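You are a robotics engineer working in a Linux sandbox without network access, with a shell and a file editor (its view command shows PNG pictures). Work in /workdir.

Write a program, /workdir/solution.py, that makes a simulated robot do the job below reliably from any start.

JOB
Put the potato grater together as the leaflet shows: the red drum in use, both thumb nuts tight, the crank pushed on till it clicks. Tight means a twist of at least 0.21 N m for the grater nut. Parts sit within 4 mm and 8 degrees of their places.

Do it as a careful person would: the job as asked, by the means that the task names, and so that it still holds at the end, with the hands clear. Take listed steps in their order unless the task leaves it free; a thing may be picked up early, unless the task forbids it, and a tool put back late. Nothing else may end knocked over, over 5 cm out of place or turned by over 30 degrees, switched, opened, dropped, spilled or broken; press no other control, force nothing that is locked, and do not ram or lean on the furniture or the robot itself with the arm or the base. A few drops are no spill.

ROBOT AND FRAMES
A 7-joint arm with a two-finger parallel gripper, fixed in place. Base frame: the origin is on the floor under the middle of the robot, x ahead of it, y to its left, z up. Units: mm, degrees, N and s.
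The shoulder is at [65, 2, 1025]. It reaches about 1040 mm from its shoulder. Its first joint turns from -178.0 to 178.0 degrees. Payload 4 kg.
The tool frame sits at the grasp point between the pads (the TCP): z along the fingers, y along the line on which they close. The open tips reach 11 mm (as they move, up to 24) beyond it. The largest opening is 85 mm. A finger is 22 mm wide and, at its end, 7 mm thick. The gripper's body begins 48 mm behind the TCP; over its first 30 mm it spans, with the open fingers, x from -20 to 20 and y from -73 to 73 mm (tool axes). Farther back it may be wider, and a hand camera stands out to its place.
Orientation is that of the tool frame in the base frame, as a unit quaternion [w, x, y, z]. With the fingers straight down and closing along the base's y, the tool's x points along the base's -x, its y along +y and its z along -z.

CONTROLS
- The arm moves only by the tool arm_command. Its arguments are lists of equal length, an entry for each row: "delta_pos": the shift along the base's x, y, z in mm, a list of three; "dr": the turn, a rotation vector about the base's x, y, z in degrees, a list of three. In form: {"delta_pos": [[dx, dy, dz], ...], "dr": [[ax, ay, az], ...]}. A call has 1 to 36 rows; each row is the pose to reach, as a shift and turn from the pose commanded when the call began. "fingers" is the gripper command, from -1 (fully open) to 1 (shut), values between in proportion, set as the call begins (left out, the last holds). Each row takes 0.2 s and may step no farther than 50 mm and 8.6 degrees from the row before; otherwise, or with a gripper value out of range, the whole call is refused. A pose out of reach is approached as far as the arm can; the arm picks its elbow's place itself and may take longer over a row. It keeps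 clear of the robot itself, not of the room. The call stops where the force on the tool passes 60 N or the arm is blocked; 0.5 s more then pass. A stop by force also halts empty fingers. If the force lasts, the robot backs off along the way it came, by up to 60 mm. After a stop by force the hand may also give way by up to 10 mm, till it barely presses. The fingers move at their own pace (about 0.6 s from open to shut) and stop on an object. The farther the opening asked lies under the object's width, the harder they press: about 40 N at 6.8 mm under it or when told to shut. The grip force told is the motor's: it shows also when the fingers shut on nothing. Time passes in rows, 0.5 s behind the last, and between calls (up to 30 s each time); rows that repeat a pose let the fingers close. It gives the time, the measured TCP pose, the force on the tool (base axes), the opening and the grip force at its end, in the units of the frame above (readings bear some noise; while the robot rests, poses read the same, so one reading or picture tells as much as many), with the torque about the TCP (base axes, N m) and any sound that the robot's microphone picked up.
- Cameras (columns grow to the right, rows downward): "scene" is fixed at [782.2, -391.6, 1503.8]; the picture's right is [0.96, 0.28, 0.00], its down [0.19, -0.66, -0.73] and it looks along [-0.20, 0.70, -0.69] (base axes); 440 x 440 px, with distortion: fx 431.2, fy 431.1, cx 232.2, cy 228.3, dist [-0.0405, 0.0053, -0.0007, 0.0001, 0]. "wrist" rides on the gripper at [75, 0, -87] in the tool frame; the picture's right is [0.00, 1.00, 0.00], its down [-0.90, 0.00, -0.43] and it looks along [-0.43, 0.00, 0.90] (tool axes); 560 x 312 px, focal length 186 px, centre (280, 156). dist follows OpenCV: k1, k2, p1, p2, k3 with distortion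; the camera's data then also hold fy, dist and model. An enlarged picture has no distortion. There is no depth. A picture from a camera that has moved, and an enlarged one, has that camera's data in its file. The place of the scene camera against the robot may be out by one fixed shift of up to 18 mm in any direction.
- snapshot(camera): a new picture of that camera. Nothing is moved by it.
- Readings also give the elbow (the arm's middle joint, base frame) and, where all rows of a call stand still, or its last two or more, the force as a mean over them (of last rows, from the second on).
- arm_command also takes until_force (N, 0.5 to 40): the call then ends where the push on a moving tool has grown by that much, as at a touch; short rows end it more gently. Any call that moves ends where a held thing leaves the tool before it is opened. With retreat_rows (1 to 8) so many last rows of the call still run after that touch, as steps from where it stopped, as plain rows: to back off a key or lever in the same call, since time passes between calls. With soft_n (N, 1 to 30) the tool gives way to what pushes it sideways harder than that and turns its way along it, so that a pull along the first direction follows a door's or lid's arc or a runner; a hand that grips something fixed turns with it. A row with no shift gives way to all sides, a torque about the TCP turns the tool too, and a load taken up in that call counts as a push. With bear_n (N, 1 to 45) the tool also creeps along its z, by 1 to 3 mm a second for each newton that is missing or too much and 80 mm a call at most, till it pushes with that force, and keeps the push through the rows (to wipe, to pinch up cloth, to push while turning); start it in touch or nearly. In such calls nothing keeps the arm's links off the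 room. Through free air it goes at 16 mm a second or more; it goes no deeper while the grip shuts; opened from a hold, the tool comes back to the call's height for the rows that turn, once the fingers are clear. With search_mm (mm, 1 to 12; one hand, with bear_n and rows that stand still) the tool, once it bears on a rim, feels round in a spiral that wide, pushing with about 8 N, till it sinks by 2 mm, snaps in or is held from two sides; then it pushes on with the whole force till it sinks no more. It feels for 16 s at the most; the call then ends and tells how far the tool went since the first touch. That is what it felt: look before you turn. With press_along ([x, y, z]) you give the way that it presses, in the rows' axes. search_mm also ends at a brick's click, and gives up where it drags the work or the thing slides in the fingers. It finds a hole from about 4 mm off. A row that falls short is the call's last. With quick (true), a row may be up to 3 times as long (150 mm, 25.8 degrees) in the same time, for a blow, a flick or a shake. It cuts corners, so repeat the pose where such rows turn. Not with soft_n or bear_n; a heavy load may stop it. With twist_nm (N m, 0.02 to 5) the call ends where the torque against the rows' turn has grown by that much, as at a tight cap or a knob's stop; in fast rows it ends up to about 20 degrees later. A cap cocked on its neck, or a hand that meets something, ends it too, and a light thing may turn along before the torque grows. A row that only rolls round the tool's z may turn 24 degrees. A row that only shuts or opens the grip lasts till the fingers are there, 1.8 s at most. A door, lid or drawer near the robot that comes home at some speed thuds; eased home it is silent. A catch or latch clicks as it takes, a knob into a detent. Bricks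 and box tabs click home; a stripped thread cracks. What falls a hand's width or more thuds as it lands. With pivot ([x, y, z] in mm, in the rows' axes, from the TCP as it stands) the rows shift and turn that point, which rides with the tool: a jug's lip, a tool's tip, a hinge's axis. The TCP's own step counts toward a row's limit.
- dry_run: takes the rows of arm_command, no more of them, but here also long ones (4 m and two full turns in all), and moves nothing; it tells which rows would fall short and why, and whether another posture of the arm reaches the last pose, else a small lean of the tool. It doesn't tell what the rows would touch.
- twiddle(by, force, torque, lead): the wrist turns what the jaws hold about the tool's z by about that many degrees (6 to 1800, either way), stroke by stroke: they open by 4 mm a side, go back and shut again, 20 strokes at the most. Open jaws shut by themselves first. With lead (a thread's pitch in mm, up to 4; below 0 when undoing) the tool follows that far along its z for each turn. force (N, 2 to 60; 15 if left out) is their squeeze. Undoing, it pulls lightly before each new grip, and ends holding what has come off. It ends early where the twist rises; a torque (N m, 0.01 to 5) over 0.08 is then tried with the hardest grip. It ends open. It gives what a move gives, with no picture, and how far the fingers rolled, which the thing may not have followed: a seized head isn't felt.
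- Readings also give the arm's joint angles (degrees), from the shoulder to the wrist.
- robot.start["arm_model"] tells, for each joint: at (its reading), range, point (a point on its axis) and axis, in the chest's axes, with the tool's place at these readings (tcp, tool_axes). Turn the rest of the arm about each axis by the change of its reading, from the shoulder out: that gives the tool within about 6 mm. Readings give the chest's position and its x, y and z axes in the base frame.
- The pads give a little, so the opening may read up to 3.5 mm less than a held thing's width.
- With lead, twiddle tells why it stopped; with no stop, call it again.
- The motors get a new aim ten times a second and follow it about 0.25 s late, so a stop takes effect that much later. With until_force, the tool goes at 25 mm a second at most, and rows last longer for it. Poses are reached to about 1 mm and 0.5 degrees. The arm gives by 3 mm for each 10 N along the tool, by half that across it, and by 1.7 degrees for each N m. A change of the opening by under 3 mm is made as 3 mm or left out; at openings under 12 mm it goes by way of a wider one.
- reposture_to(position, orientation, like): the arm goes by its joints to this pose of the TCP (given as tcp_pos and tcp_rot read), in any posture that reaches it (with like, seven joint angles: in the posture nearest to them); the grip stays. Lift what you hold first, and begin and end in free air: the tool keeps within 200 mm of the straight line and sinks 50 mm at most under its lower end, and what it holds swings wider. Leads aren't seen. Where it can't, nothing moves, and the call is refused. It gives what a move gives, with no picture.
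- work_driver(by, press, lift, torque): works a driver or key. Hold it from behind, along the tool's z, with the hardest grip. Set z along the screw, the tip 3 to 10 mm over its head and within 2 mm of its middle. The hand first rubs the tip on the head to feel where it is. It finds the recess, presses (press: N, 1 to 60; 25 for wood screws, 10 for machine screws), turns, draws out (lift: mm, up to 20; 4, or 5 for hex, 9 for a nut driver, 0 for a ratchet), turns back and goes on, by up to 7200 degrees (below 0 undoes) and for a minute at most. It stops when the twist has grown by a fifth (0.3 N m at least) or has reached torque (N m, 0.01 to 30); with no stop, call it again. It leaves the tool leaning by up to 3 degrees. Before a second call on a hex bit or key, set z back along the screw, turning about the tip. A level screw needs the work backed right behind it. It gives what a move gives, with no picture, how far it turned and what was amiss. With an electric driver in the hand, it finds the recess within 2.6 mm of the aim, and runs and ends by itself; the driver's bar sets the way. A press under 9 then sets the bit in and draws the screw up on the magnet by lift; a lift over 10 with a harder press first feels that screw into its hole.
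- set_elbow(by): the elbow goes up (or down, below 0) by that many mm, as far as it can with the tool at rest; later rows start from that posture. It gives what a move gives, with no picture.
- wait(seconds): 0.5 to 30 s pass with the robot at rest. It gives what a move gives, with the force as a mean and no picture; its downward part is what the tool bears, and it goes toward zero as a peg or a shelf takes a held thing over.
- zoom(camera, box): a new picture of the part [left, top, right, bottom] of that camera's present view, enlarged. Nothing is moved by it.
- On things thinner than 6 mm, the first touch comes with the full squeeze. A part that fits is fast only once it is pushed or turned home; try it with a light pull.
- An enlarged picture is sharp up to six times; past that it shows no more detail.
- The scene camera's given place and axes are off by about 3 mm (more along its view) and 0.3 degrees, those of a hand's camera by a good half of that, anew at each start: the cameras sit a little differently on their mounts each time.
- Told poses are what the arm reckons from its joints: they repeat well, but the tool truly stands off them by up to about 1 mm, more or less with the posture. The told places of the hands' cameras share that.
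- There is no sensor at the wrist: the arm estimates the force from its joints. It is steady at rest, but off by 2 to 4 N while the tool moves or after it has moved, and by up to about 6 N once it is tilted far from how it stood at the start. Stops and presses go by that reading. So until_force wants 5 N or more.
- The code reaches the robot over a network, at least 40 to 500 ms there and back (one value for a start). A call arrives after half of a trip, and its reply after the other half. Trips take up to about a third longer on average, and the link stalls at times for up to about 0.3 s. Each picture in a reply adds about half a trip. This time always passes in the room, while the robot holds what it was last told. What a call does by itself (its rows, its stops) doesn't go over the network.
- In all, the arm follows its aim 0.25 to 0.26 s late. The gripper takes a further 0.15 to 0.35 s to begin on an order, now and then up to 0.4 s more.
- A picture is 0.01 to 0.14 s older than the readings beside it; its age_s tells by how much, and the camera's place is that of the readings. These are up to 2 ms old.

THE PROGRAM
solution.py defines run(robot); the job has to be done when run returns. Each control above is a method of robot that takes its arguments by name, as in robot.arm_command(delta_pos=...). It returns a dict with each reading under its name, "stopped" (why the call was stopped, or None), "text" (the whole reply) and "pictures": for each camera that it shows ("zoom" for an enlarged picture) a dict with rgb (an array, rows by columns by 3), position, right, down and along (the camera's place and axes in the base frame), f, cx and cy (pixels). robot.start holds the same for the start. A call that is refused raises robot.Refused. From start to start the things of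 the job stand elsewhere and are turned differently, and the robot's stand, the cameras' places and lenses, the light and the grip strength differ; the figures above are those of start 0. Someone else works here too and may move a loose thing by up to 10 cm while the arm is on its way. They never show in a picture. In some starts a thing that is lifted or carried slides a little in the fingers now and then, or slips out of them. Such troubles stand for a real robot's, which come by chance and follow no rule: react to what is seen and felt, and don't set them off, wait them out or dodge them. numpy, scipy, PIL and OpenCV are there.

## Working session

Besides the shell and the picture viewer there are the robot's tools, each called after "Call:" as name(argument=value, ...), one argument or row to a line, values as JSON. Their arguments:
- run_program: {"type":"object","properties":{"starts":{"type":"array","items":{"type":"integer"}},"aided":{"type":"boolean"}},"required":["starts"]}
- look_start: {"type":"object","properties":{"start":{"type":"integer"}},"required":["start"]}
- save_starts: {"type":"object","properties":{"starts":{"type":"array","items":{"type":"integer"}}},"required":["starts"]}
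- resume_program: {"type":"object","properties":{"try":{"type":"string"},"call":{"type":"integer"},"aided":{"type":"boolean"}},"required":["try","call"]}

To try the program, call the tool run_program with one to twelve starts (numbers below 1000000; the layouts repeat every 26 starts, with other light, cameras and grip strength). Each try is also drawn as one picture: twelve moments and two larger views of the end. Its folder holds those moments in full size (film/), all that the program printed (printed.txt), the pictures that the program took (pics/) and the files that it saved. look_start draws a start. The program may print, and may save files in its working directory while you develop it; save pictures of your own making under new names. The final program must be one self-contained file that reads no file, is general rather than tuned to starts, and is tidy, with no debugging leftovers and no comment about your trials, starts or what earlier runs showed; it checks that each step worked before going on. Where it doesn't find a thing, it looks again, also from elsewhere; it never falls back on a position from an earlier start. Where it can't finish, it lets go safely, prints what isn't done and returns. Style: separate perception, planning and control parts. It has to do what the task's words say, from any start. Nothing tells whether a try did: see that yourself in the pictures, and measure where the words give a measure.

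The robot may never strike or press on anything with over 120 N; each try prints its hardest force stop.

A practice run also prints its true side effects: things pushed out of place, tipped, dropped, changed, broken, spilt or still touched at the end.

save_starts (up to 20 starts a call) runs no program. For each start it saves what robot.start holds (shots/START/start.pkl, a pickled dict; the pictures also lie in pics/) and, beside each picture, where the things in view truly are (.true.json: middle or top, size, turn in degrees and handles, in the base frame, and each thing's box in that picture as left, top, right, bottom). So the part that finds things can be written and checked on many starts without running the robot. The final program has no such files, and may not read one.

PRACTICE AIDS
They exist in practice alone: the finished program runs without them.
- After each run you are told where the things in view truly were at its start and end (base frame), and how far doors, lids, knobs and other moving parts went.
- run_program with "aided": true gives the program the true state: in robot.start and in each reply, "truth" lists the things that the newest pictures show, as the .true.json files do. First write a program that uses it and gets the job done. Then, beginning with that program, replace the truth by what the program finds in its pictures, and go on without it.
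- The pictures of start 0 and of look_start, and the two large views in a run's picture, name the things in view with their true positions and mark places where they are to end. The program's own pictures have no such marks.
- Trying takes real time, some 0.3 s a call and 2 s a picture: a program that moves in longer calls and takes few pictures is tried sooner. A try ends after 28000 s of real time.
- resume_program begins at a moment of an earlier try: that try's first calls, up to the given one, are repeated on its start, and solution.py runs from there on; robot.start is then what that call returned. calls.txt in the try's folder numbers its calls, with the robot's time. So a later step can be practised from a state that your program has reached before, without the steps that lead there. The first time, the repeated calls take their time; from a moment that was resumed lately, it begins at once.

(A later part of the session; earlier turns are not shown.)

```bash
cd /workdir; cat src/c_kinds.py src/d_vision.py
```

```text
@dataclass
class Grip:
    """A way to pinch a part, in its own frame. The fingers point toward, or swing by up to so many degrees
    about the line across which they close; their tips go past the point by one of the depths, the first best."""
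    at: tuple
    across: np.ndarray
    width: float
    toward: np.ndarray
    swing: float
    depths: tuple
    cost: float = 0.0


@dataclass(eq=False)
class Hold:
    """The tool's pose in a part's frame, and the part's width between the pads."""
    tool: np.ndarray
    width: float
    cost: float


@dataclass
class Kind:
    """spin: so many turns about z leave it the same (0: round). rests: its axes that may point up."""
    shape: Shape
    colour: int
    spin: int
    rests: tuple
    grips: tuple = ()

    def twins(self):
        """The turns that leave it the same, a round thing's in steps."""
        return [pose(rot=turn(Z, a)) for a in np.arange(0, 360, 360 / (self.spin or 24))]

    def holds(self):
        """All ways to hold it in which only the pads touch it."""
        holds = []
        for grip in self.grips:
            swings = [swing for swing in range(-180, 180, 15) if abs(swing) <= grip.swing]
            for swing, side, (rank, depth) in itertools.product(swings, (1, -1), enumerate(grip.depths)):
                z, y = turn(grip.across, swing) @ grip.toward, side * unit(grip.across)
                tool = pose(grip.at + z * (depth - tip_reach(grip.width)), np.c_[np.cross(y, z), y, z])
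                gaps = hand_solids(round(grip.width)).gaps(apply(inverse(tool), self.shape.wire))
                if gaps[:, 2:].min() > 2 and gaps[:, :2].min() > -1.5:
                    holds.append(Hold(tool, grip.width, grip.cost + rank))
        return holds

    def apart(self, a, b):
        """How far two of its poses lie apart, in mm and degrees."""
        degrees = min(turn_size(a @ twin, b) for twin in self.twins) if self.spin else angle_between(a[:3, 2], b[:3, 2])
        return float(np.linalg.norm(apply(a, self.shape.middle) - apply(b, self.shape.middle))), degrees


@dataclass(eq=False)
class Thing:
    name: str
    kind: Kind
    pose: np.ndarray = None

    @property
    def shape(self):
        return self.kind.shape

    @property
    def middle(self):
        return apply(self.pose, self.shape.middle)

    @property
    def tilt(self):
        """How far it is from standing or lying square, in degrees."""
        up = np.abs(self.pose[2, :3])
        return float(np.degrees(np.arccos(min(up.max() if self.kind.spin else max(up[2], np.hypot(*up[:2])), 1))))


def make_kinds():
    drum = (Grip((0, 0, 58), Y, 54, X, 60, (10,)), Grip((0, 0, 40), Y, 54, X, 45, (10,), 0.5),
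            Grip((0, 0, 76), Y, 54, X, 60, (10,), 0.5), Grip((0, 0, 86), Y, 54.4, -Z, 30, (11,)),
            Grip((0, 0, 110), Y, 10, -Z, 30, (10,), 3))
    chute = (Grip((0, 0, 36), X, 60, -Z, 45, (9,)), Grip((0, 0, 36), Y, 48, -Z, 45, (9,)),
             Grip((0, 0, 24), X, 60, Z, 45, (0,), 4))
    dish = (Grip((28.4, 43.4, 22), X + Y, 11.7, -Z, 15, (7,)), Grip((28.4, -43.4, 22), X - Y, 11.7, -Z, 15, (7,)),
            Grip((0, 30, 17), X, 69, -Z, 180, (4,), 2), Grip((0, 0, 17), X, 69, -Z, 30, (6,), 1))
    plate = (Grip((0, 0, 60), X, 8, -Z, 45, (10,)), Grip((0, 0, 54), Y, 56, -Z, 60, (8, -8), 1.5))
    brush = (Grip((0, 0, 105), Y, 22, -Z, 60, (9, 0)), Grip((0, 0, 70), Y, 12, X, 60, (4,), 2))
    crank = (Grip((26, 0, 17.35), Z, 5.3, Y, 180, (7, 2)), Grip((52, 0, 39), X, 22, Y, 180, (7,), 4),
             Grip((26, 0, 17.35), Y, 13, -Z, 180, (4,), 4))
    pusher = tuple(Grip((0, 0, 69), turn(Z, a) @ X, 29.7, -Z, 60, (9, 2)) for a in range(0, 180, 30)) + (
        Grip((0, 0, 25), X, 52.2, Z, 120, (8,), 2), Grip((0, 0, 25), Y, 40, Z, 120, (8,), 2))
    nut = (Grip((0, 0, 11.5), Y, 27.7, -Z, 180, (6, 3, 0)),)
    block = (Grip((0, 0, 16), Y, 24, -Z, 180, (6, 2)), Grip((4, 0, 17), Y, 24, -Z, 90, (2.5, 0), 0.5),
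             Grip((0, 0, 16), X, 18, -Z, 180, (6, 2)), Grip((0, 0, 12.5), Z, 25, X, 180, (5, 1), 0.5))
    return {
        "base": Kind(base_shape(), GREEN, 1, (Z,)),
        "socket board": Kind(socket_board_shape(), WOOD, 1, (Z,)),
        "parts board": Kind(parts_board_shape(), WOOD, 1, (Z,)),
        "leaflet": Kind(leaflet_shape(), WHITE, 1, (Z,)),
        "red drum": Kind(drum_shape(RED), RED, 0, (X, Z, -Z), drum),
        "blue drum": Kind(drum_shape(BLUE), BLUE, 0, (Z, X, -Z), drum),
        "yellow drum": Kind(drum_shape(YELLOW), YELLOW, 0, (Z, X, -Z), drum),
        "chute": Kind(chute_shape(), WHITE, 2, (Z, -Z), chute),
        "dish": Kind(dish_shape(), WHITE, 2, (Z, -Z, Y, X), dish),
        "plate": Kind(plate_shape(), BLACK, 2, (Z, X, Y), plate),
        "brush": Kind(brush_shape(), WHITE, 0, (Z, X), brush),
        "crank": Kind(crank_shape(), BLACK, 1, (Y, -Y, Z, -Z), crank),
        "pusher": Kind(pusher_shape(), WOOD, 2, (Z, X, Y, -Z), pusher),
        "nut": Kind(nut_shape(), BLACK, 0, (Z, -Z, X), nut),
        "block": Kind(block_shape(), BRASS, 2, (Z, X, Y, -Z), block),
    }


@dataclass(eq=False)
class Seat:
    """A place for a part: its pose, the way in which it goes in, and how far before the end it may first touch."""
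    name: str
    pose: np.ndarray
    engage: float = 0.0
    way: np.ndarray = field(default_factory=lambda: -Z)
    carrier: Thing = None
    pattern: "Seat" = None

    def on(self, carrier):
        """This seat, given in the frame of a base or board, where that stands now."""
        return Seat(self.name, carrier.pose @ self.pose, self.engage, carrier.pose[:3, :3] @ self.way, carrier, self)

    def misfit(self, thing):
        """How far a thing is from sitting here: mm short along the way in, mm aside, and degrees."""
        goal = self.pose
        if self.name == "crank":
            goal = goal @ pose(rot=turn(Z, heading(goal[:3, :3].T @ thing.pose[:3, 0])))
        off = apply(goal, thing.shape.middle) - thing.middle
        short = float(off @ self.way)
        return short, float(np.linalg.norm(off - short * self.way)), thing.kind.apart(thing.pose, goal)[1]


LYING = np.c_[-Z, Y, X]

# The leaflet's steps, in the frame of the base.
SEATS = (
    *(Seat("plate", pose((x, 0, DECK)), 20) for x in SLOTS),
    Seat("dish", pose((MID, 0, DECK)), 20),
    Seat("red drum", pose((MID - 58, 0, AXLE), LYING), 22),
    *(Seat("block", pose((x, 0, 91)), 12) for x in SLOTS),
    Seat("chute", pose((MID, 0, POST_TOP)), 18),
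    *(Seat("nut", pose((MID, y, POST_TOP + 4.2)), 14) for y in POSTS),
    Seat("crank", pose((MID + 64, 0, AXLE), LYING), 14, -X),
    Seat("pusher", pose((MID, 0, POST_TOP + 2)), 46),
    Seat("brush", pose((*BRUSH_SOCKET, DECK)), 23),
    Seat("blue drum", pose((*BLUE_SOCKET, SOCKET_TOP - 22)), 22),
    Seat("yellow drum", pose((*YELLOW_SOCKET, SOCKET_TOP - 22)), 22),
)
# ======================================================================================
# Perception
# ======================================================================================

# Typical looks of each material, once the table top has been balanced to TABLE_TINT.
TABLE_TINT = np.array([110.0, 125.0, 100.0])
PALETTE = {
    TABLE: ((112, 127, 102), (80, 91, 72), (150, 167, 138)),
    WOOD: ((159, 122, 72), (172, 136, 87), (145, 107, 59), (95, 70, 38), (92, 62, 27), (205, 168, 116)),
    GREEN: ((63, 96, 65), (76, 107, 78), (50, 85, 55), (88, 114, 87), (12, 37, 19), (23, 47, 27), (113, 146, 112)),
    BLACK: ((46, 44, 37), (46, 49, 42), (55, 48, 37), (46, 37, 24), (24, 24, 20), (80, 83, 75)),
    WHITE: ((187, 182, 156), (186, 176, 135), (138, 126, 92), (129, 126, 103), (183, 194, 165), (235, 240, 210)),
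    RED: ((138, 39, 25), (100, 36, 20), (155, 69, 56), (60, 20, 12), (165, 95, 80)),
    BLUE: ((60, 92, 140), (113, 131, 163), (83, 107, 148), (35, 59, 93), (45, 58, 78)),
    YELLOW: ((190, 146, 26), (156, 118, 17), (209, 169, 75), (190, 180, 90), (196, 154, 49), (99, 72, 14)),
    BRASS: ((122, 93, 21), (153, 118, 38), (106, 68, 17), (207, 214, 113), (110, 65, 7), (205, 178, 74),
            (70, 55, 14), (240, 240, 170), (200, 160, 40)),
    BROWN: ((61, 36, 15), (68, 44, 21), (37, 20, 6)),
}
EDGE_BINS = 8
FREE, FLAT = (10, 10, 10, 20, 20, 20), (10, 10, 3, 0.1, 0.1, 20)
CUBE_TURNS = Rotation.create_group("O").as_matrix()


def colour_features(rgb):
    total = rgb.sum(-1) + 30
    return np.stack([(rgb[..., 0] - rgb[..., 1]) / total / 0.022, (rgb[..., 2] - rgb[..., 1]) / total / 0.028,
                     np.log(total) / 0.4], axis=-1)


@functools.lru_cache(maxsize=None)
def likeness_table():
    """For each colour, in 64 levels a channel, how much it looks like each material (0 to 1)."""
    levels = np.arange(2.0, 256, 4)
    colours = colour_features(np.stack(np.meshgrid(levels, levels, levels, indexing="ij"), -1).reshape(-1, 3))
    misfit = np.array([cKDTree(colour_features(np.array(PALETTE[c], float))).query(colours)[0] ** 2
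                       for c in sorted(PALETTE)])
    likeness = np.exp(-0.4 * (misfit - np.minimum(0.85 * misfit.min(0), 9)))
    return np.vstack([likeness, np.zeros(len(colours))]).astype(np.float32)


def greenish(rgb):
    """Which pixels may show the table top or the base, whatever the cast of the light."""
    rgb = rgb.astype(np.float32) + 1
    green = 2 * rgb[..., 1] / (rgb[..., 0] + rgb[..., 2])
    return (green > 1.07) & (rgb[..., 1] > 0.93 * rgb[..., 0]) & (rgb[..., 1] > 45)


def stitch(tiles):
    """One picture from four enlarged quarters, listed by columns, with their exposures evened out."""
    a, b, c, d = (tile["rgb"].astype(np.float32) for tile in tiles)

    def step(p, q):
        return np.median((p.sum(-1) + 3) / (q.sum(-1) + 3))

    right = step(a[:, -1], c[:, 0])
    gains = np.array([1, step(a[-1], b[0]), right, right * step(c[-1], d[0])])
    gains /= np.exp(np.log(gains).mean())
    whole = np.hstack([np.vstack([a * gains[0], b * gains[1]]), np.vstack([c * gains[2], d * gains[3]])])
    return dict(tiles[0], rgb=whole.clip(0, 255).astype(np.uint8))


def camera_pose(picture):
    axes = np.c_[picture["right"], picture["down"], picture["along"]]
    return pose(picture["position"], Rotation.from_matrix(axes).as_matrix())


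def table_bearing(picture, shoulder):
    """In which direction from the shoulder the table lies, roughly, by the scene camera."""
    rows, columns = np.nonzero(ndimage.binary_opening(greenish(cv2.blur(picture["rgb"], (3, 3))), iterations=2))
    if len(rows) < 50:
        rows, columns = np.array([picture["cy"]]), np.array([picture["cx"]])
    camera = camera_pose(picture)
    rays = np.c_[columns - picture["cx"], rows - picture["cy"], np.full(len(rows), picture["f"])] @ camera[:3, :3].T
    points = camera[:3, 3] + rays * ((shoulder[2] - 280 - camera[2, 3]) / np.minimum(rays[:, 2:], -1e-3)) - shoulder
    near = np.linalg.norm(points[:, :2], axis=1) < 800
    bearings = np.degrees(np.arctan2(points[:, 1], points[:, 0]))[near if near.any() else slice(None)]
    return float(np.percentile(bearings, (10, 90)).mean())


class Camera:
    """What has been learnt of the wrist camera: its colour balance and how it sits on its mount."""

    def __init__(self):
        self.balance = np.ones(3)
        self.error = np.eye(4)

    def balance_on_table(self, pictures):
        pixels = np.vstack([rgb[::3, ::3][greenish(rgb[::3, ::3])] for rgb in pictures]).astype(float)
        features = colour_features(pixels)[:, :2]
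        counts, rows, columns = np.histogram2d(*features.T, bins=60)
        row, column = np.unravel_index(ndimage.gaussian_filter(counts, 1.5).argmax(), counts.shape)
        common = np.linalg.norm(features - (rows[row:row + 2].mean(), columns[column:column + 2].mean()), axis=1) < 0.8
        self.balance = TABLE_TINT / np.median(pixels[common], axis=0)


class View:
    """A picture of the wrist camera, with the pose and the opening of the hand at that time."""

    def __init__(self, picture, tool, opening, camera):
        self.rgb, self.focal = picture["rgb"], picture["f"]
        self.centre = np.array([picture["cx"] - 0.5, picture["cy"] - 0.5])
        self.height, self.width = self.rgb.shape[:2]
        self.told, self.tool, self.camera = camera_pose(picture), tool, camera
        self.hand = hand_solids(round(opening), whole=False)

    @property
    def pose(self):
        return self.told @ self.camera.error

    @property
    def eye(self):
        return self.pose[:3, 3]

    def project(self, points):
        local = apply(inverse(self.pose), points)
        depth = np.maximum(local[..., 2], 1.0)
        return local[..., :2] / depth[..., None] * self.focal + self.centre, depth

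    def rays(self, pixels):
        return np.c_[(pixels - self.centre) / self.focal, np.ones(len(pixels))] @ self.pose[:3, :3].T

    def meets(self, rays, height):
        return self.eye + rays * ((height - self.eye[2]) / np.minimum(rays[:, 2], -1e-3))[:, None]

    def holds(self, pixels, margin=3):
        return ((pixels > margin) & (pixels < (self.width - 1 - margin, self.height - 1 - margin))).all(-1)

    def tones(self):
        return cv2.GaussianBlur(np.sqrt((self.rgb * self.camera.balance).astype(np.float32) + 4), (0, 0), 0.8)

    def codes(self):
        """Each pixel's column in the likeness table."""
        levels = ((self.tones ** 2 - 4).clip(0, 255) // 4).astype(np.int32)
        return (levels[..., 0] * 64 + levels[..., 1]) * 64 + levels[..., 2]

    def likeness(self, colour):
        return likeness_table()[colour][self.codes]

    def edges(self):
        """Rows, columns and directions (radians) of the edge pixels."""
        smooth = cv2.GaussianBlur(self.tones, (0, 0), 0.8)
        dx, dy = (cv2.Sobel(smooth, cv2.CV_32F, *order) * (1000 / 8) for order in ((1, 0), (0, 1)))
        strongest = (dx * dx + dy * dy).argmax(2)[..., None]
        dx, dy = (np.take_along_axis(d, strongest, 2)[..., 0] for d in (dx, dy))
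        rows, columns = np.nonzero(cv2.Canny(dx.astype(np.int16), dy.astype(np.int16), 65, 130, L2gradient=True))
        return rows, columns, np.arctan2(dy[rows, columns], dx[rows, columns]) + np.pi / 2

    def edge_distances(self):
        """For each of some directions, every pixel's distance from an edge that runs about that way."""
        rows, columns, directions = self.edges
        maps = []
        for k in range(EDGE_BINS):
            near = np.abs(np.sin(directions - np.pi * k / EDGE_BINS)) < 0.33
            free = np.ones((self.height, self.width), np.uint8)
            free[rows[near], columns[near]] = 0
            maps.append((2 * cv2.distanceTransform(free, cv2.DIST_L2, 3)).clip(0, 255).astype(np.uint8))
        return np.array(maps).reshape(EDGE_BINS, -1)

    def paint(self, canvas, body, where, margin, lowest=-np.inf):
        """Draws the depths of a body's solids, where they are nearer than what the canvas has."""
< truncated lines 318-363 >
...(at, screens)
        at, along, length = at[seen], along[seen], length[seen]
        if len(at) < 6:
            return None
        pixels, depth = self.project(at + slip)
        run = unit(self.project(at + slip + 0.2 * along)[0] - pixels)
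        normal = np.c_[-run[:, 1], run[:, 0]]
        pixel_size = depth / self.focal
        reach = max(2.5, span / np.median(pixel_size))
        pace = 0.5 if reach < 8 else 1.0
        steps = np.arange(-np.ceil(reach / pace) - 2, np.ceil(reach / pace) + 3) * pace
        line = pixels[:, None] + normal[:, None] * steps[None, :, None]
        profile = sum(cv2.remap(self.tones, (line + k * run[:, None]).astype(np.float32), None, cv2.INTER_LINEAR,
                                borderMode=cv2.BORDER_REPLICATE) for k in (-2, 0, 2)) / 3
        slope = np.linalg.norm(profile[:, 2:] - profile[:, :-2], axis=2) / (2 * pace)
        before, here, after = slope[:, :-2], slope[:, 1:-1], slope[:, 2:]
        steps = steps[2:-2]
        merit = np.where((here >= after) & (here > before), np.sqrt(np.minimum(here, 0.8)), 0)
        best = np.arange(len(at)), (merit * np.exp(-0.8 * (steps / reach) ** 2)).argmax(1)
        bend = np.minimum(before[best] - 2 * here[best] + after[best], -1e-6)
        offset = steps[best[1]] + pace * np.clip((before[best] - after[best]) / (2 * bend), -1, 1)
        strength = np.clip((here[best] - 0.05) / 0.25, 0, 1) * (merit[best] > 0)
        sideways = -np.sum(normal * (pixels - self.centre), axis=1) / self.focal
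        return at, np.c_[normal, sideways] @ self.pose[:3, :3].T, offset * pixel_size, strength, pixel_size, length

    def colour_match(self, shape, where, screens):
        """How well each seen point of the skin has its colour."""
        at, colours = shape.seen_skin(apply(inverse(where), self.eye), 120)
        at, colours = apply(where, at[colours != STEEL]), colours[colours != STEEL]
        seen = self.shows(at, screens)
        columns, rows = self.project(at[seen])[0].round().astype(int).T
        return likeness_table()[colours[seen], self.codes[rows, columns]]


@dataclass
class Fit:
    """A pose, the shares of its edges and skin that the pictures bear out, and its edges in sight (radii a view)."""
    pose: np.ndarray
    edges: float
    colour: float
    shown: float

    @property
    def quality(self):
        return (0.65 * self.edges + 0.35 * self.colour) * min(1.0, self.shown / 2) ** 0.5

    @property
    def evidence(self):
        """For choosing between poses: edges that are there count for one, missing ones against it."""
        return max(self.edges - 0.42, 0.01) * self.shown ** 0.8 * (0.15 + self.colour)


def refine(shape, start, views, screens, span=3.0, give=FREE, camera=None):
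    """Fits a shape's pose to the edges in the views. give: how far the start may be off (mm, degrees).
    Each view may slip a little, as its told pose is not exact. With camera, the mount is fitted too."""
    where, count = start, 12 + 2 * len(views)
    mount_give = np.array([1.5, 1.5, 1.5, 0.35, 0.35, 0.35]) if camera else np.full(6, 1e-4)
    stiffness = np.r_[give, mount_give, np.full(count - 12, 0.5 if len(views) > 1 else 1e-4)] ** -2.0
    state = np.zeros(count)
    if camera:
        state[6:12] = np.r_[camera.error[:3, 3], rotvec(camera.error[:3, :3])]
    spans = [span * 0.65 ** k for k in range(max(2, int(np.log(span / 0.6) / 0.43)) + 1)]
    for span in spans + [spans[-1]] * 2:
        middle, rows, found = apply(where, shape.middle), [], []
        for k, view in enumerate(views):
            axes, own = view.pose[:3, :3], slice(12 + 2 * k, 14 + 2 * k)
            match = view.match(shape, where, screens, span, axes[:, :2] @ state[own])
            if match:
                at, way = match[:2]
                row = np.zeros((len(at), count))
                row[:, :6] = np.c_[way, np.radians(np.cross(at - middle, way))]
                row[:, 6:12] = -np.c_[way @ axes, np.radians(np.cross(at - view.eye, way) @ axes)]
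                row[:, own] = way @ axes[:, :2]
                rows.append(row)
                found.append(np.c_[match[2:]])
        if not rows:
            return Fit(where, 0.0, 0.0, 0.0)
        rows, (offset, strength, pixel, length) = np.vstack(rows), np.vstack(found).T
        noise, step = np.hypot(0.7 * pixel, 0.15), np.zeros(count)
        for _ in range(5):
            rest = (offset - rows @ step) / np.maximum(noise, span / 3)
            weight = strength / (1 + rest ** 2) ** 2 / (2.5 * noise) ** 2
            step = np.linalg.solve(rows.T @ (rows * weight[:, None]) + np.diag(stiffness),
                                   rows.T @ (weight * offset) - stiffness * state)
        state += step
        where = shifted(turned(where, from_rotvec(step[3:6]), middle), step[:3])
        if camera:
            camera.error = pose(state[6:9], from_rotvec(state[9:12]))
    borne = np.sqrt(strength) * np.exp(-0.5 * ((offset - rows @ step) / (1.3 * noise)) ** 2)
    colours = np.concatenate([view.colour_match(shape, where, screens) for view in views])
    return Fit(where, borne @ length / length.sum(), colours.sum() / (len(colours) + 1),
               length.sum() / shape.radius / len(found) ** 0.7)


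class Search:
    """Seeks a kind of thing in some views by trying many poses and breeding the best of them.
    A pose is kept as a rotation and the place of the shape's middle."""

    def __init__(self, kind, views, known, table, heights):
        """heights: the least and the most that its lowest point may lie above the table."""
        self.kind, self.shape, self.views, self.known = kind, kind.shape, views, known
        self.table, self.heights, self.flat = table, heights, len(kind.rests) == 1
        self.screens = [thing for thing in known if thing.shape.radius < 250]
        self.depths = [view.depths(self.screens, table + 17) for view in views]
        self.tinted = self.shape.skin_at[self.shape.skin_colour == kind.colour] - self.shape.middle
        self.random = np.random.default_rng(len(views) + len(known))

    def scores(self, rots, places, blur):
        """How well each pose fits, from 0 to 1; edges count up to blur mm off."""
        points, along, colours = self.shape.sketches
        points, split = points - self.shape.middle.astype(np.float32)[:, None], Shape.SKETCH_EDGES
        sums = np.zeros((4, len(rots)))
        for view, depths in zip(self.views, self.depths):
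            pixels, depth = view.project(places)
            index = np.flatnonzero(view.holds(pixels, -0.7 * self.shape.radius * view.focal / np.median(depth)) & (depth > 40))
            for chunk in np.array_split(index, len(index) // 2000 + 1):
                back = inverse(view.pose)
                rot, at = (back[:3, :3] @ rots[chunk]).astype(np.float32), apply(back, places[chunk]).astype(np.float32)
                side = ((at[:, None] @ rot)[:, 0] @ Shape.SIDES.T).argmin(1)
                local, run = rot @ points[side] + at[..., None], rot @ along[side]
                z = np.maximum(local[:, 2], 1)
                x, y = local[:, 0] / z, local[:, 1] / z
                column = (x * view.focal + (view.centre[0] + 0.5)).clip(0, view.width - 1).astype(np.int32)
                row = (y * view.focal + (view.centre[1] + 0.5)).clip(0, view.height - 1).astype(np.int32)
                pixel = row * view.width + column
                seen = depths.ravel()[pixel] > z - 8
                angle = np.arctan2(run[:, 1] - y[:, :split] * run[:, 2], run[:, 0] - x[:, :split] * run[:, 2])
                bins = (angle * (EDGE_BINS / np.pi) + (EDGE_BINS + 0.5)).astype(np.int32) % EDGE_BINS
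                reach = 2 * (blur * view.focal / z[:, :split] + 1)
                edges = np.maximum(1 - view.edge_distances[bins, pixel[:, :split]] / reach, 0)
                tinted = seen[:, split:] & (colours[side] != STEEL)
                likeness = likeness_table()[colours[side], view.codes.ravel()[pixel[:, split:]]]
                sums[:, chunk] += ((edges * seen[:, :split]).sum(1), seen[:, :split].sum(1),
                                   (likeness * tinted).sum(1), tinted.sum(1))
        return sums[0] / (sums[1] + 0.4 * split) * (0.3 + 0.7 * sums[2] / (sums[3] + 2))

    def orientations(self, count):
        """Random orientations: most of them near the ways in which it can rest, the first way most often."""
        rests = np.array([turn_between(up, Z) for up in self.kind.rests])
        pick = self.random.integers(0, len(rests), count) * (self.random.random(count) < 0.6)
        lean = self.random.normal(size=(count, 3)) * self.random.choice((0, 0, 8, 15, 30), (count, 1)) * (not self.flat)
        yaw = np.outer(self.random.uniform(0, 360, count), Z)
        return (Rotation.from_rotvec(lean, degrees=True) * Rotation.from_rotvec(yaw, degrees=True)).as_matrix() @ rests[pick]

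    def settle(self, rots, places):
        """Keeps the poses within the heights."""
        under = (rots[:, 2] @ (self.shape.corners - self.shape.middle).T).min(1)
        places[:, 2] = np.clip(places[:, 2], *(self.table + height - under for height in self.heights))
        return rots, places

    def seeds(self, count, allowed):
        """Poses that put a bit of its skin on a pixel of its colour, beside an edge that no known thing explains."""
        rots, places = [], []
        for view in self.views:
            free = np.isinf(view.depths(self.known, self.table + 17))
            edgy = view.edge_distances.min(0).reshape(free.shape) < 2 * (2 + view.focal / 150)
            votes = np.cumsum((view.likeness(self.kind.colour) ** 2 * (free & edgy)).ravel(), dtype=float)
            if votes[-1] < 20:
                continue
            pixel = np.searchsorted(votes, self.random.uniform(0, votes[-1], 6 * count // len(self.views)))
            rays = view.rays(np.c_[pixel % view.width, pixel // view.width])
            rays = rays[allowed(view.meets(rays, self.table + 20))][:count // len(self.views)]
            n = len(rays)
            if n < 20:
                continue
            rot = self.orientations(n)
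            spot = (rot @ self.tinted[self.random.integers(0, len(self.tinted), n), :, None])[..., 0]
            under = (rot[:, 2] @ (self.shape.corners - self.shape.middle).T).min(1)
            floor = self.random.choice((0, BOARD_TOP), n) * (not self.flat)
            floor = np.where(self.random.random(n) < 0.6, floor, self.random.uniform(*self.heights, n))
            place = view.meets(rays, self.table + floor - under + spot[:, 2]) - spot
            near = allowed(place) & (np.linalg.norm(place - view.eye, axis=1) < 900)
            rots.append(rot[near])
            places.append(place[near])
        return np.vstack(rots + [np.zeros((0, 3, 3))]), np.vstack(places + [np.zeros((0, 3))])

    def seeds_about(self, guess, spread, count):
        """Poses around a guess."""
        rots = np.where(self.random.random((count, 1, 1)) < 0.5, guess[:3, :3], self.orientations(count))
        return self.vary(rots, np.tile(apply(guess, self.shape.middle), (count, 1)), spread)

    def look_alikes(self, rots, places):
        """The poses turned by all quarter turns about the middle of their coloured part."""
        turns = CUBE_TURNS[CUBE_TURNS[:, 2, 2] > 0.9] if self.flat else CUBE_TURNS
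        pivot = (self.tinted.min(0) + self.tinted.max(0)) / 2
        others = rots[:, None] @ turns
        return self.settle(others.reshape(-1, 3, 3), ((places + rots @ pivot)[:, None] - others @ pivot).reshape(-1, 3))

    def vary(self, rots, places, size):
        count = len(rots)
        scale = size * self.random.choice((0.35, 1.0), (count, 1))
        spin = self.random.normal(size=(count, 3)) * scale * np.degrees(1.3 / self.shape.radius)
        shift = self.random.normal(size=(count, 3)) * scale * (1, 1, 0.6)
        spin[:, :2] *= (self.random.random((count, 1)) < 0.6) & (not self.flat)
        return self.settle(Rotation.from_rotvec(spin, degrees=True).as_matrix() @ rots, places + shift)

    def distinct(self, rots, places, scores, count, per_cell):
        """The best poses, but only so many for one place and one way up."""
        order = np.argsort(-scores)[:40 * count]
        cell = max(20, self.shape.radius / 2)
        up = np.round(rots[order, 2] * 1.2)
        up = np.c_[np.abs(up[:, :2]) * bool(self.kind.spin), up[:, 2]] if self.kind.spin != 1 else np.round(rots[order, 0] * 1.2)
        taken, keep = {}, []
        for index, key in zip(order, map(tuple, np.c_[np.round(places[order, :2] / cell), up])):
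            taken[key] = taken.get(key, 0) + 1
            if taken[key] <= per_cell:
                keep.append(index)
        return rots[keep[:count]], places[keep[:count]], scores[keep[:count]]

    def breed(self, rots, places):
        blur = np.clip(self.shape.radius / 7, 3.5, 14)
        scores = self.scores(rots, places, blur)
        rounds = ((240, 6, 16), (160, 5, 20), (100, 4, 24), (70, 3, 30), (50, 2, 40), (36, 2, 50), (24, 1, 60), (16, 1, 60))
        for number, (count, per_cell, brood) in enumerate(rounds):
            rots, places, _ = self.distinct(rots, places, scores, count, per_cell)
            if number in (3, 6):
                alike = self.look_alikes(rots[:2], places[:2])
                rots, places = np.vstack([rots, alike[0]]), np.vstack([places, alike[1]])
            count = len(rots)
            young = self.vary(np.repeat(rots, brood, axis=0), np.repeat(places, brood, axis=0), 0.7 * blur)
            young[0][::brood], young[1][::brood] = rots, places
            blur = max(0.82 * blur, 1.5)
            scores = self.scores(*young, blur)
            best = scores.reshape(count, brood).argmax(1) + np.arange(count) * brood
            rots, places, scores = young[0][best], young[1][best], scores[best]
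        return self.distinct(rots, places, scores, 8, 1)

    def clashes(self, where):
        """Whether it would lie well inside a known thing."""
        points = apply(where, self.shape.skin_at[:300])
        inner = apply(where, self.shape.middle + 0.7 * (self.shape.skin_at[:300] - self.shape.middle))
        return any(max((t.shape.gap(apply(inverse(t.pose), p)) < -1).mean() for p in (points, inner)) > 0.25
                   for t in self.known if np.linalg.norm(t.middle - points[0]) < t.shape.radius + 2 * self.shape.radius)

    def best(self, rots, places):
        """The best fit that comes of some seeds, or None."""
        if not len(rots):
            return None
        rots, places, scores = self.breed(rots, places)
        give = FLAT if self.flat else FREE
        starts = [pose(at - rot @ self.shape.middle, rot) for rot, at in zip(rots[scores > 0.6 * scores[0]], places)]
        fits = [refine(self.shape, start, self.views, self.screens, 2.5, give) for start in starts]
        return max((fit for fit in fits if not self.clashes(fit.pose)), default=None,
                   key=lambda fit: fit.evidence * (1 + 0.08 * (fit.pose[2, :3] @ self.kind.rests[0] > 0.8)))
```

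```bash
cd /workdir; sed -n 160,215p src/d_vision.py; cat src/e_scene.py src/g_arm.py
```

```text
            free[rows[near], columns[near]] = 0
            maps.append((2 * cv2.distanceTransform(free, cv2.DIST_L2, 3)).clip(0, 255).astype(np.uint8))
        return np.array(maps).reshape(EDGE_BINS, -1)

    def paint(self, canvas, body, where, margin, lowest=-np.inf):
        """Draws the depths of a body's solids, where they are nearer than what the canvas has."""
        for hull in body.hulls:
            corners = apply(where, hull.points[hull.vertices])
            pixels, depth = self.project(corners)
            if corners[:, 2].max() < lowest or depth.min() < 15:
                continue
            pixels = pixels.clip(-9000, 9000).round().astype(np.int32)
            left, top = np.maximum(pixels.min(0) - margin, 0)
            right, bottom = np.maximum(pixels.max(0) + margin + 1, 0)
            part = canvas[top:bottom, left:right]
            if part.size:
                outline, mask = cv2.convexHull(pixels) - (left, top), np.zeros(part.shape, np.uint8)
                cv2.fillConvexPoly(mask, outline.astype(np.int32), 1)
                cv2.polylines(mask, [outline.astype(np.int32)], True, 1, 2 * margin + 1)
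                np.minimum(part, depth.mean(), out=part, where=mask > 0)

    def depths(self, things, lowest):
        """A rough depth picture of the hand and of those solids of the things that reach above a height."""
        canvas = np.full((self.height, self.width), np.inf, np.float32)
        self.paint(canvas, self.hand, self.tool, round(self.focal / 60))
        for thing in things:
            self.paint(canvas, thing.shape, thing.pose, 2, lowest)
        canvas[[0, -1]] = canvas[:, [0, -1]] = 0
        return canvas

    def shows(self, points, screens):
        """Which points are in the picture and hidden neither by the hand nor by one of the screens."""
        seen, eye = self.holds(self.project(points)[0]), self.eye
        for body, where, slack in [(self.hand, self.tool, 1.0)] + [(t.shape, t.pose, -0.3) for t in screens]:
            index = np.flatnonzero(seen)
            toward = eye - points[index]
            middle = apply(where, body.middle) - points[index]
            share = np.clip(np.sum(middle * toward, axis=1) / np.sum(toward ** 2, axis=1), 0, 1)
            near = np.linalg.norm(middle - share[:, None] * toward, axis=1) < body.radius + 2
            if near.any():
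                back = inverse(where)
                lifted = points[index[near]] + (0 if slack > 0 else 2) * unit(toward[near])
                seen[index[near]] = ~body.hides(apply(back, lifted), apply(back, eye), slack)
        return seen

    def match(self, shape, where, screens, span, slip):
        """Seeks the edges of a shape up to span mm to each side. Gives, for each edge point in sight,
        its place, the way in which moving it counts, how far it has to go (mm), the edge's strength
        (0 to 1), the size of a pixel there and the length of edge that it stands for."""
        at, along, length = shape.seen_edges(apply(inverse(where), self.eye), 400)
        at, along = apply(where, at), along @ where[:3, :3].T
        seen = self.shows(at, screens)
        at, along, length = at[seen], along[seen], length[seen]
        if len(at) < 6:
            return None
        pixels, depth = self.project(at + slip)
class Scene:
    """What is known of the table and of the things on it."""

    FOUND = 0.56
    ON_TOP, ANYWHERE = (-3, DECK + 3), (-3, 200)

    def __init__(self):
        self.camera = Camera()
        self.table, self.rim = None, None
        self.things = [Thing(name, kind) for name, kind in make_kinds().items()
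                       for _ in range(2 if name in ("plate", "block", "nut") else 1)]
        self.base = self.things[0]
        self.fitted = {}

    def named(self, name):
        return [thing for thing in self.things if thing.name == name]

    def others(self, *left_out):
        return [thing for thing in self.things if thing.pose is not None and thing not in left_out]

    def loose_parts(self, *left_out):
        return [thing for thing in self.others(*left_out, *self.fitted.values()) if thing.kind.grips]

    def screens(self, *left_out):
        return [thing for thing in self.others(*left_out) if thing.name != "leaflet"]

    def inside_rim(self, points):
        """How far the points lie within the table's rim."""
        return -(points[:, :2] @ self.rim[:, :2].T + self.rim[:, 2]).max(1)

    def find_table(self, views):
        """The table's height is that at which the views agree best on where its colour is."""
        middle = np.mean([view.eye[:2] for view in views], axis=0)
        axis = np.arange(-900, 900, 8.0)
        cells = np.stack(np.meshgrid(middle[0] + axis, middle[1] + axis, indexing="ij"), -1).reshape(-1, 2)
        maps = [np.where(np.isinf(view.depths([], 0)), cv2.blur(view.likeness(TABLE), (5, 5)), np.nan) for view in views]

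        def from_above(height):
            layers = []
            for view, likeness in zip(views, maps):
                pixels, depth = view.project(np.c_[cells, np.full(len(cells), height)])
                columns, rows = pixels.clip(0, (view.width - 1, view.height - 1)).astype(int).T
                layers.append(np.where(depth < 800, likeness[rows, columns], np.nan))
            seen = ~np.isnan(layers)
            layers, count = np.nan_to_num(layers), seen.sum(0)
            mean = layers.sum(0) / np.maximum(count, 1)
            return mean, np.sum(seen * (layers - mean) ** 2) / np.sum(layers[:, count > 1])

        heights = views[0].eye[2] - np.arange(280, 600, 10.0)
        self.table = min(heights, key=lambda height: from_above(height)[1])
        top = ndimage.binary_opening((from_above(self.table)[0] > 0.6).reshape(len(axis), -1), iterations=2)
        labels, _ = ndimage.label(ndimage.binary_dilation(top, iterations=8))
        sizes = np.bincount(labels[top])
        self.rim = ConvexHull(cells[(top & (sizes[labels] > 0.15 * sizes.max())).ravel()]).equations

    def put(self, thing, where):
        """Notes a thing's pose; what is fitted to the base moves with it."""
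        if thing is self.base and thing.pose is not None:
            for part in self.fitted.values():
                part.pose = where @ inverse(thing.pose) @ part.pose
        if not thing.kind.spin:
            level = np.cross(Z, where[:3, 2]) if abs(where[2, 2]) < 0.999 else self.base.pose[:3, 0]
            across = unit(np.cross(where[:3, 2], level))
            where = pose(where[:3, 3], np.c_[np.cross(across, where[:3, 2]), across, where[:3, 2]])
        thing.pose = where

    def accept(self, thing, fit):
        good = fit is not None and fit.quality > self.FOUND
        if good:
            self.put(thing, fit.pose)
        return good

    def search(self, thing, views, heights):
        return Search(thing.kind, views, self.others(thing), self.table, heights)

    def find(self, thing, views, heights=ON_TOP, beyond_rim=20):
        """Seeks a thing all over the views."""
        search = self.search(thing, views, (-3, 3) if len(thing.kind.rests) == 1 else heights)
        beyond_rim += 100 * (thing.kind.colour in (RED, BLUE, YELLOW))
        return self.accept(thing, search.best(*search.seeds(40000, lambda at: self.inside_rim(at) > -beyond_rim)))

    def find_near(self, thing, views, guess, spread=6.0):
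        """Seeks a thing about a guess, in any orientation."""
        lowest = apply(guess, thing.shape.corners)[:, 2].min() - self.table
        search = self.search(thing, views, (-3, lowest + 30))
        return self.accept(thing, search.best(*search.seeds_about(guess, spread, 4000)))

    def fit(self, thing, views, span=3.0, give=None):
        give = give or (FLAT if len(thing.kind.rests) == 1 else FREE)
        return refine(thing.shape, thing.pose, views, self.screens(thing), span, give)

    def find_base(self, views):
        search = self.search(self.base, views, (-20, 15))
        found = self.accept(self.base, search.best(*search.seeds(40000, lambda at: self.inside_rim(at) > 0)))
        if found:
            self.table = self.base.pose[2, 3]
        return found

    def calibrate(self, views):
        """Learns how the camera sits, and the table's height, from views of the base from several sides."""
        self.put(self.base, refine(self.base.shape, self.base.pose, views, self.screens(self.base), 4,
                                   (10, 10, 10, 0.1, 0.1, 5), self.camera).pose)
        self.table = self.base.pose[2, 3]

    def find_missing(self, views, heights=ON_TOP):
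        for thing in self.things:
            if thing.pose is None:
                self.find(thing, views, heights)

    def review(self, views, *left_out):
        """Checks the loose things that the views show well, and gives those that are not where they were."""
        gone = []
        for thing in self.others(self.base, *left_out, *self.fitted.values()):
            spots = apply(thing.pose, thing.shape.skin_at[:60])
            if thing.name == "leaflet" or max(view.shows(spots, self.screens(thing)).mean() for view in views) < 0.5:
                continue
            fit = self.fit(thing, views, give=(3, 3, 2, 0.1, 0.1, 3) if len(thing.kind.rests) == 1 else (3, 3, 3, 5, 5, 5))
            if not self.accept(thing, fit) and fit.quality < 0.5 and fit.shown > 3:
                gone.append(thing)
        return gone

    def find_again(self, things, views):
        """Seeks things that have gone. Those that are not found are left where they were, to be kept clear of."""
        places = [thing.pose for thing in things]
        for thing in things:
            thing.pose = None
        found = [thing for thing in things if self.find(thing, views) or self.find(thing, views, self.ANYWHERE)]
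        for thing, place in zip(things, places):
            if thing not in found:
                thing.pose = place
        return found

    def clearance(self, body, where, things, enough):
        """How near a body comes to the table and to the things, up to enough."""
        vertices = apply(where, body.vertices)
        least, back = min(enough, vertices[:, 2].min() - self.table), inverse(where)
        for thing in things:
            shape, relative = thing.shape, back @ thing.pose
            if least < -3 or body.gap(apply(relative, shape.middle)[None])[0] > shape.radius + least:
                continue
            for one, points in ((body, apply(relative, shape.wire)), (shape, apply(inverse(relative), body.vertices))):
                margin = max(least, 0)
                points = points[((points > one.low - margin) & (points < one.high + margin)).all(1)]
                if len(points):
                    least = min(least, one.gap(points).min())
        return float(least)
# ======================================================================================
# Control
# ======================================================================================

class Setback(Exception):
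    """A step did not go as planned; it can be tried again after a new look."""


class SeatGone(Setback):
    """The base or board that a thing is to go on is not where it was."""


class Arm:
    """The robot's calls, in terms of tool poses."""

    def __init__(self, robot, start):
        self.robot, self.clicks = robot, 0
        self.note(start)
        picture = start["pictures"]["wrist"]
        self.mount = inverse(self.tool) @ camera_pose(picture)
        self.focal, self.centre = picture["f"], np.array([picture["cx"], picture["cy"]])
        self.frame = np.array(picture["rgb"].shape[1::-1], float)

    def note(self, reply):
        self.reply, self.opening = reply, float(np.clip(reply["width"], 0, 85))
        self.tool = pose(reply["tcp_pos"], Rotation.from_quat(np.roll(reply["tcp_rot"], -1)).as_matrix())
        self.clicks += any(line.startswith("heard") and ("snap" in line or "click" in line) for line in reply["text"].splitlines())
        return reply["stopped"]

    def call(self, name, **arguments):
        """Makes a call and gives why it was stopped, if it was."""
        try:
            return self.note(getattr(self.robot, name)(**arguments))
        except self.robot.Refused as refusal:
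            raise Setback(f"{name} was refused: {refusal}") from refusal

    def follow(self, tools, **options):
        rows = [self.tool]
        for tool in tools:
            rows += straight(rows[-1], tool, 48, 8.4)
        for part in np.array_split(np.array(rows[1:]), (len(rows) - 2) // 34 + 1):
            stopped = self.call("arm_command", delta_pos=(part[:, :3, 3] - self.tool[:3, 3]).tolist(),
                                dr=[rotvec(row[:3, :3] @ self.tool[:3, :3].T).tolist() for row in part], **options)
            if stopped:
                return stopped
        return None

    def line(self, tool, pace=20.0, **options):
        return self.follow(straight(self.tool, tool, pace, pace / 4) + [tool], **options)

    def roll(self, degrees):
        """Turns the tool about its own z."""
        angles = np.linspace(0, degrees, int(abs(degrees) / 20) + 2)[1:]
        for part in np.array_split(angles, len(angles) // 8 + 1):
            steps = np.outer(part - part[0] + angles[0], self.tool[:3, 2])
            self.call("arm_command", delta_pos=np.zeros_like(steps).tolist(), dr=steps.tolist())

    def distance(self, tool):
        return float(np.linalg.norm(self.tool[:3, 3] - tool[:3, 3]))

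    def stay(self, rows=1, **options):
        return self.call("arm_command", delta_pos=[[0, 0, 0]] * rows, dr=[[0, 0, 0]] * rows, **options)

    def open_to(self, width):
        self.stay(fingers=float(np.clip(1 - width / 42.5, -1, 1)))

    def enlarged(self, corner, size):
        corner = np.clip(corner, 0, self.frame - size)
        reply = self.robot.zoom(camera="wrist", box=[*corner.tolist(), *(corner + size).tolist()])
        return reply["pictures"]["zoom"]

    def picture_of(self, points):
        """An enlarged picture that holds the points."""
        local = apply(inverse(self.tool @ self.mount), points)
        pixels = np.clip(local[:, :2] / np.maximum(local[:, 2:], 20) * self.focal + self.centre, 0, self.frame)
        size = self.frame * np.clip(((pixels.max(0) - pixels.min(0)) / self.frame).max(), 1 / 6, 1)
        return self.enlarged((pixels.min(0) + pixels.max(0) - size) / 2, size)

    def wide_picture(self):
        """A sharp picture of all that the camera sees beyond the fingers."""
        size = self.frame * 3 / 8
        return stitch([self.enlarged(np.array([left, top]), size)
                       for left in (self.frame[0] / 2 - size[0], self.frame[0] / 2) for top in (0, size[1])])
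```

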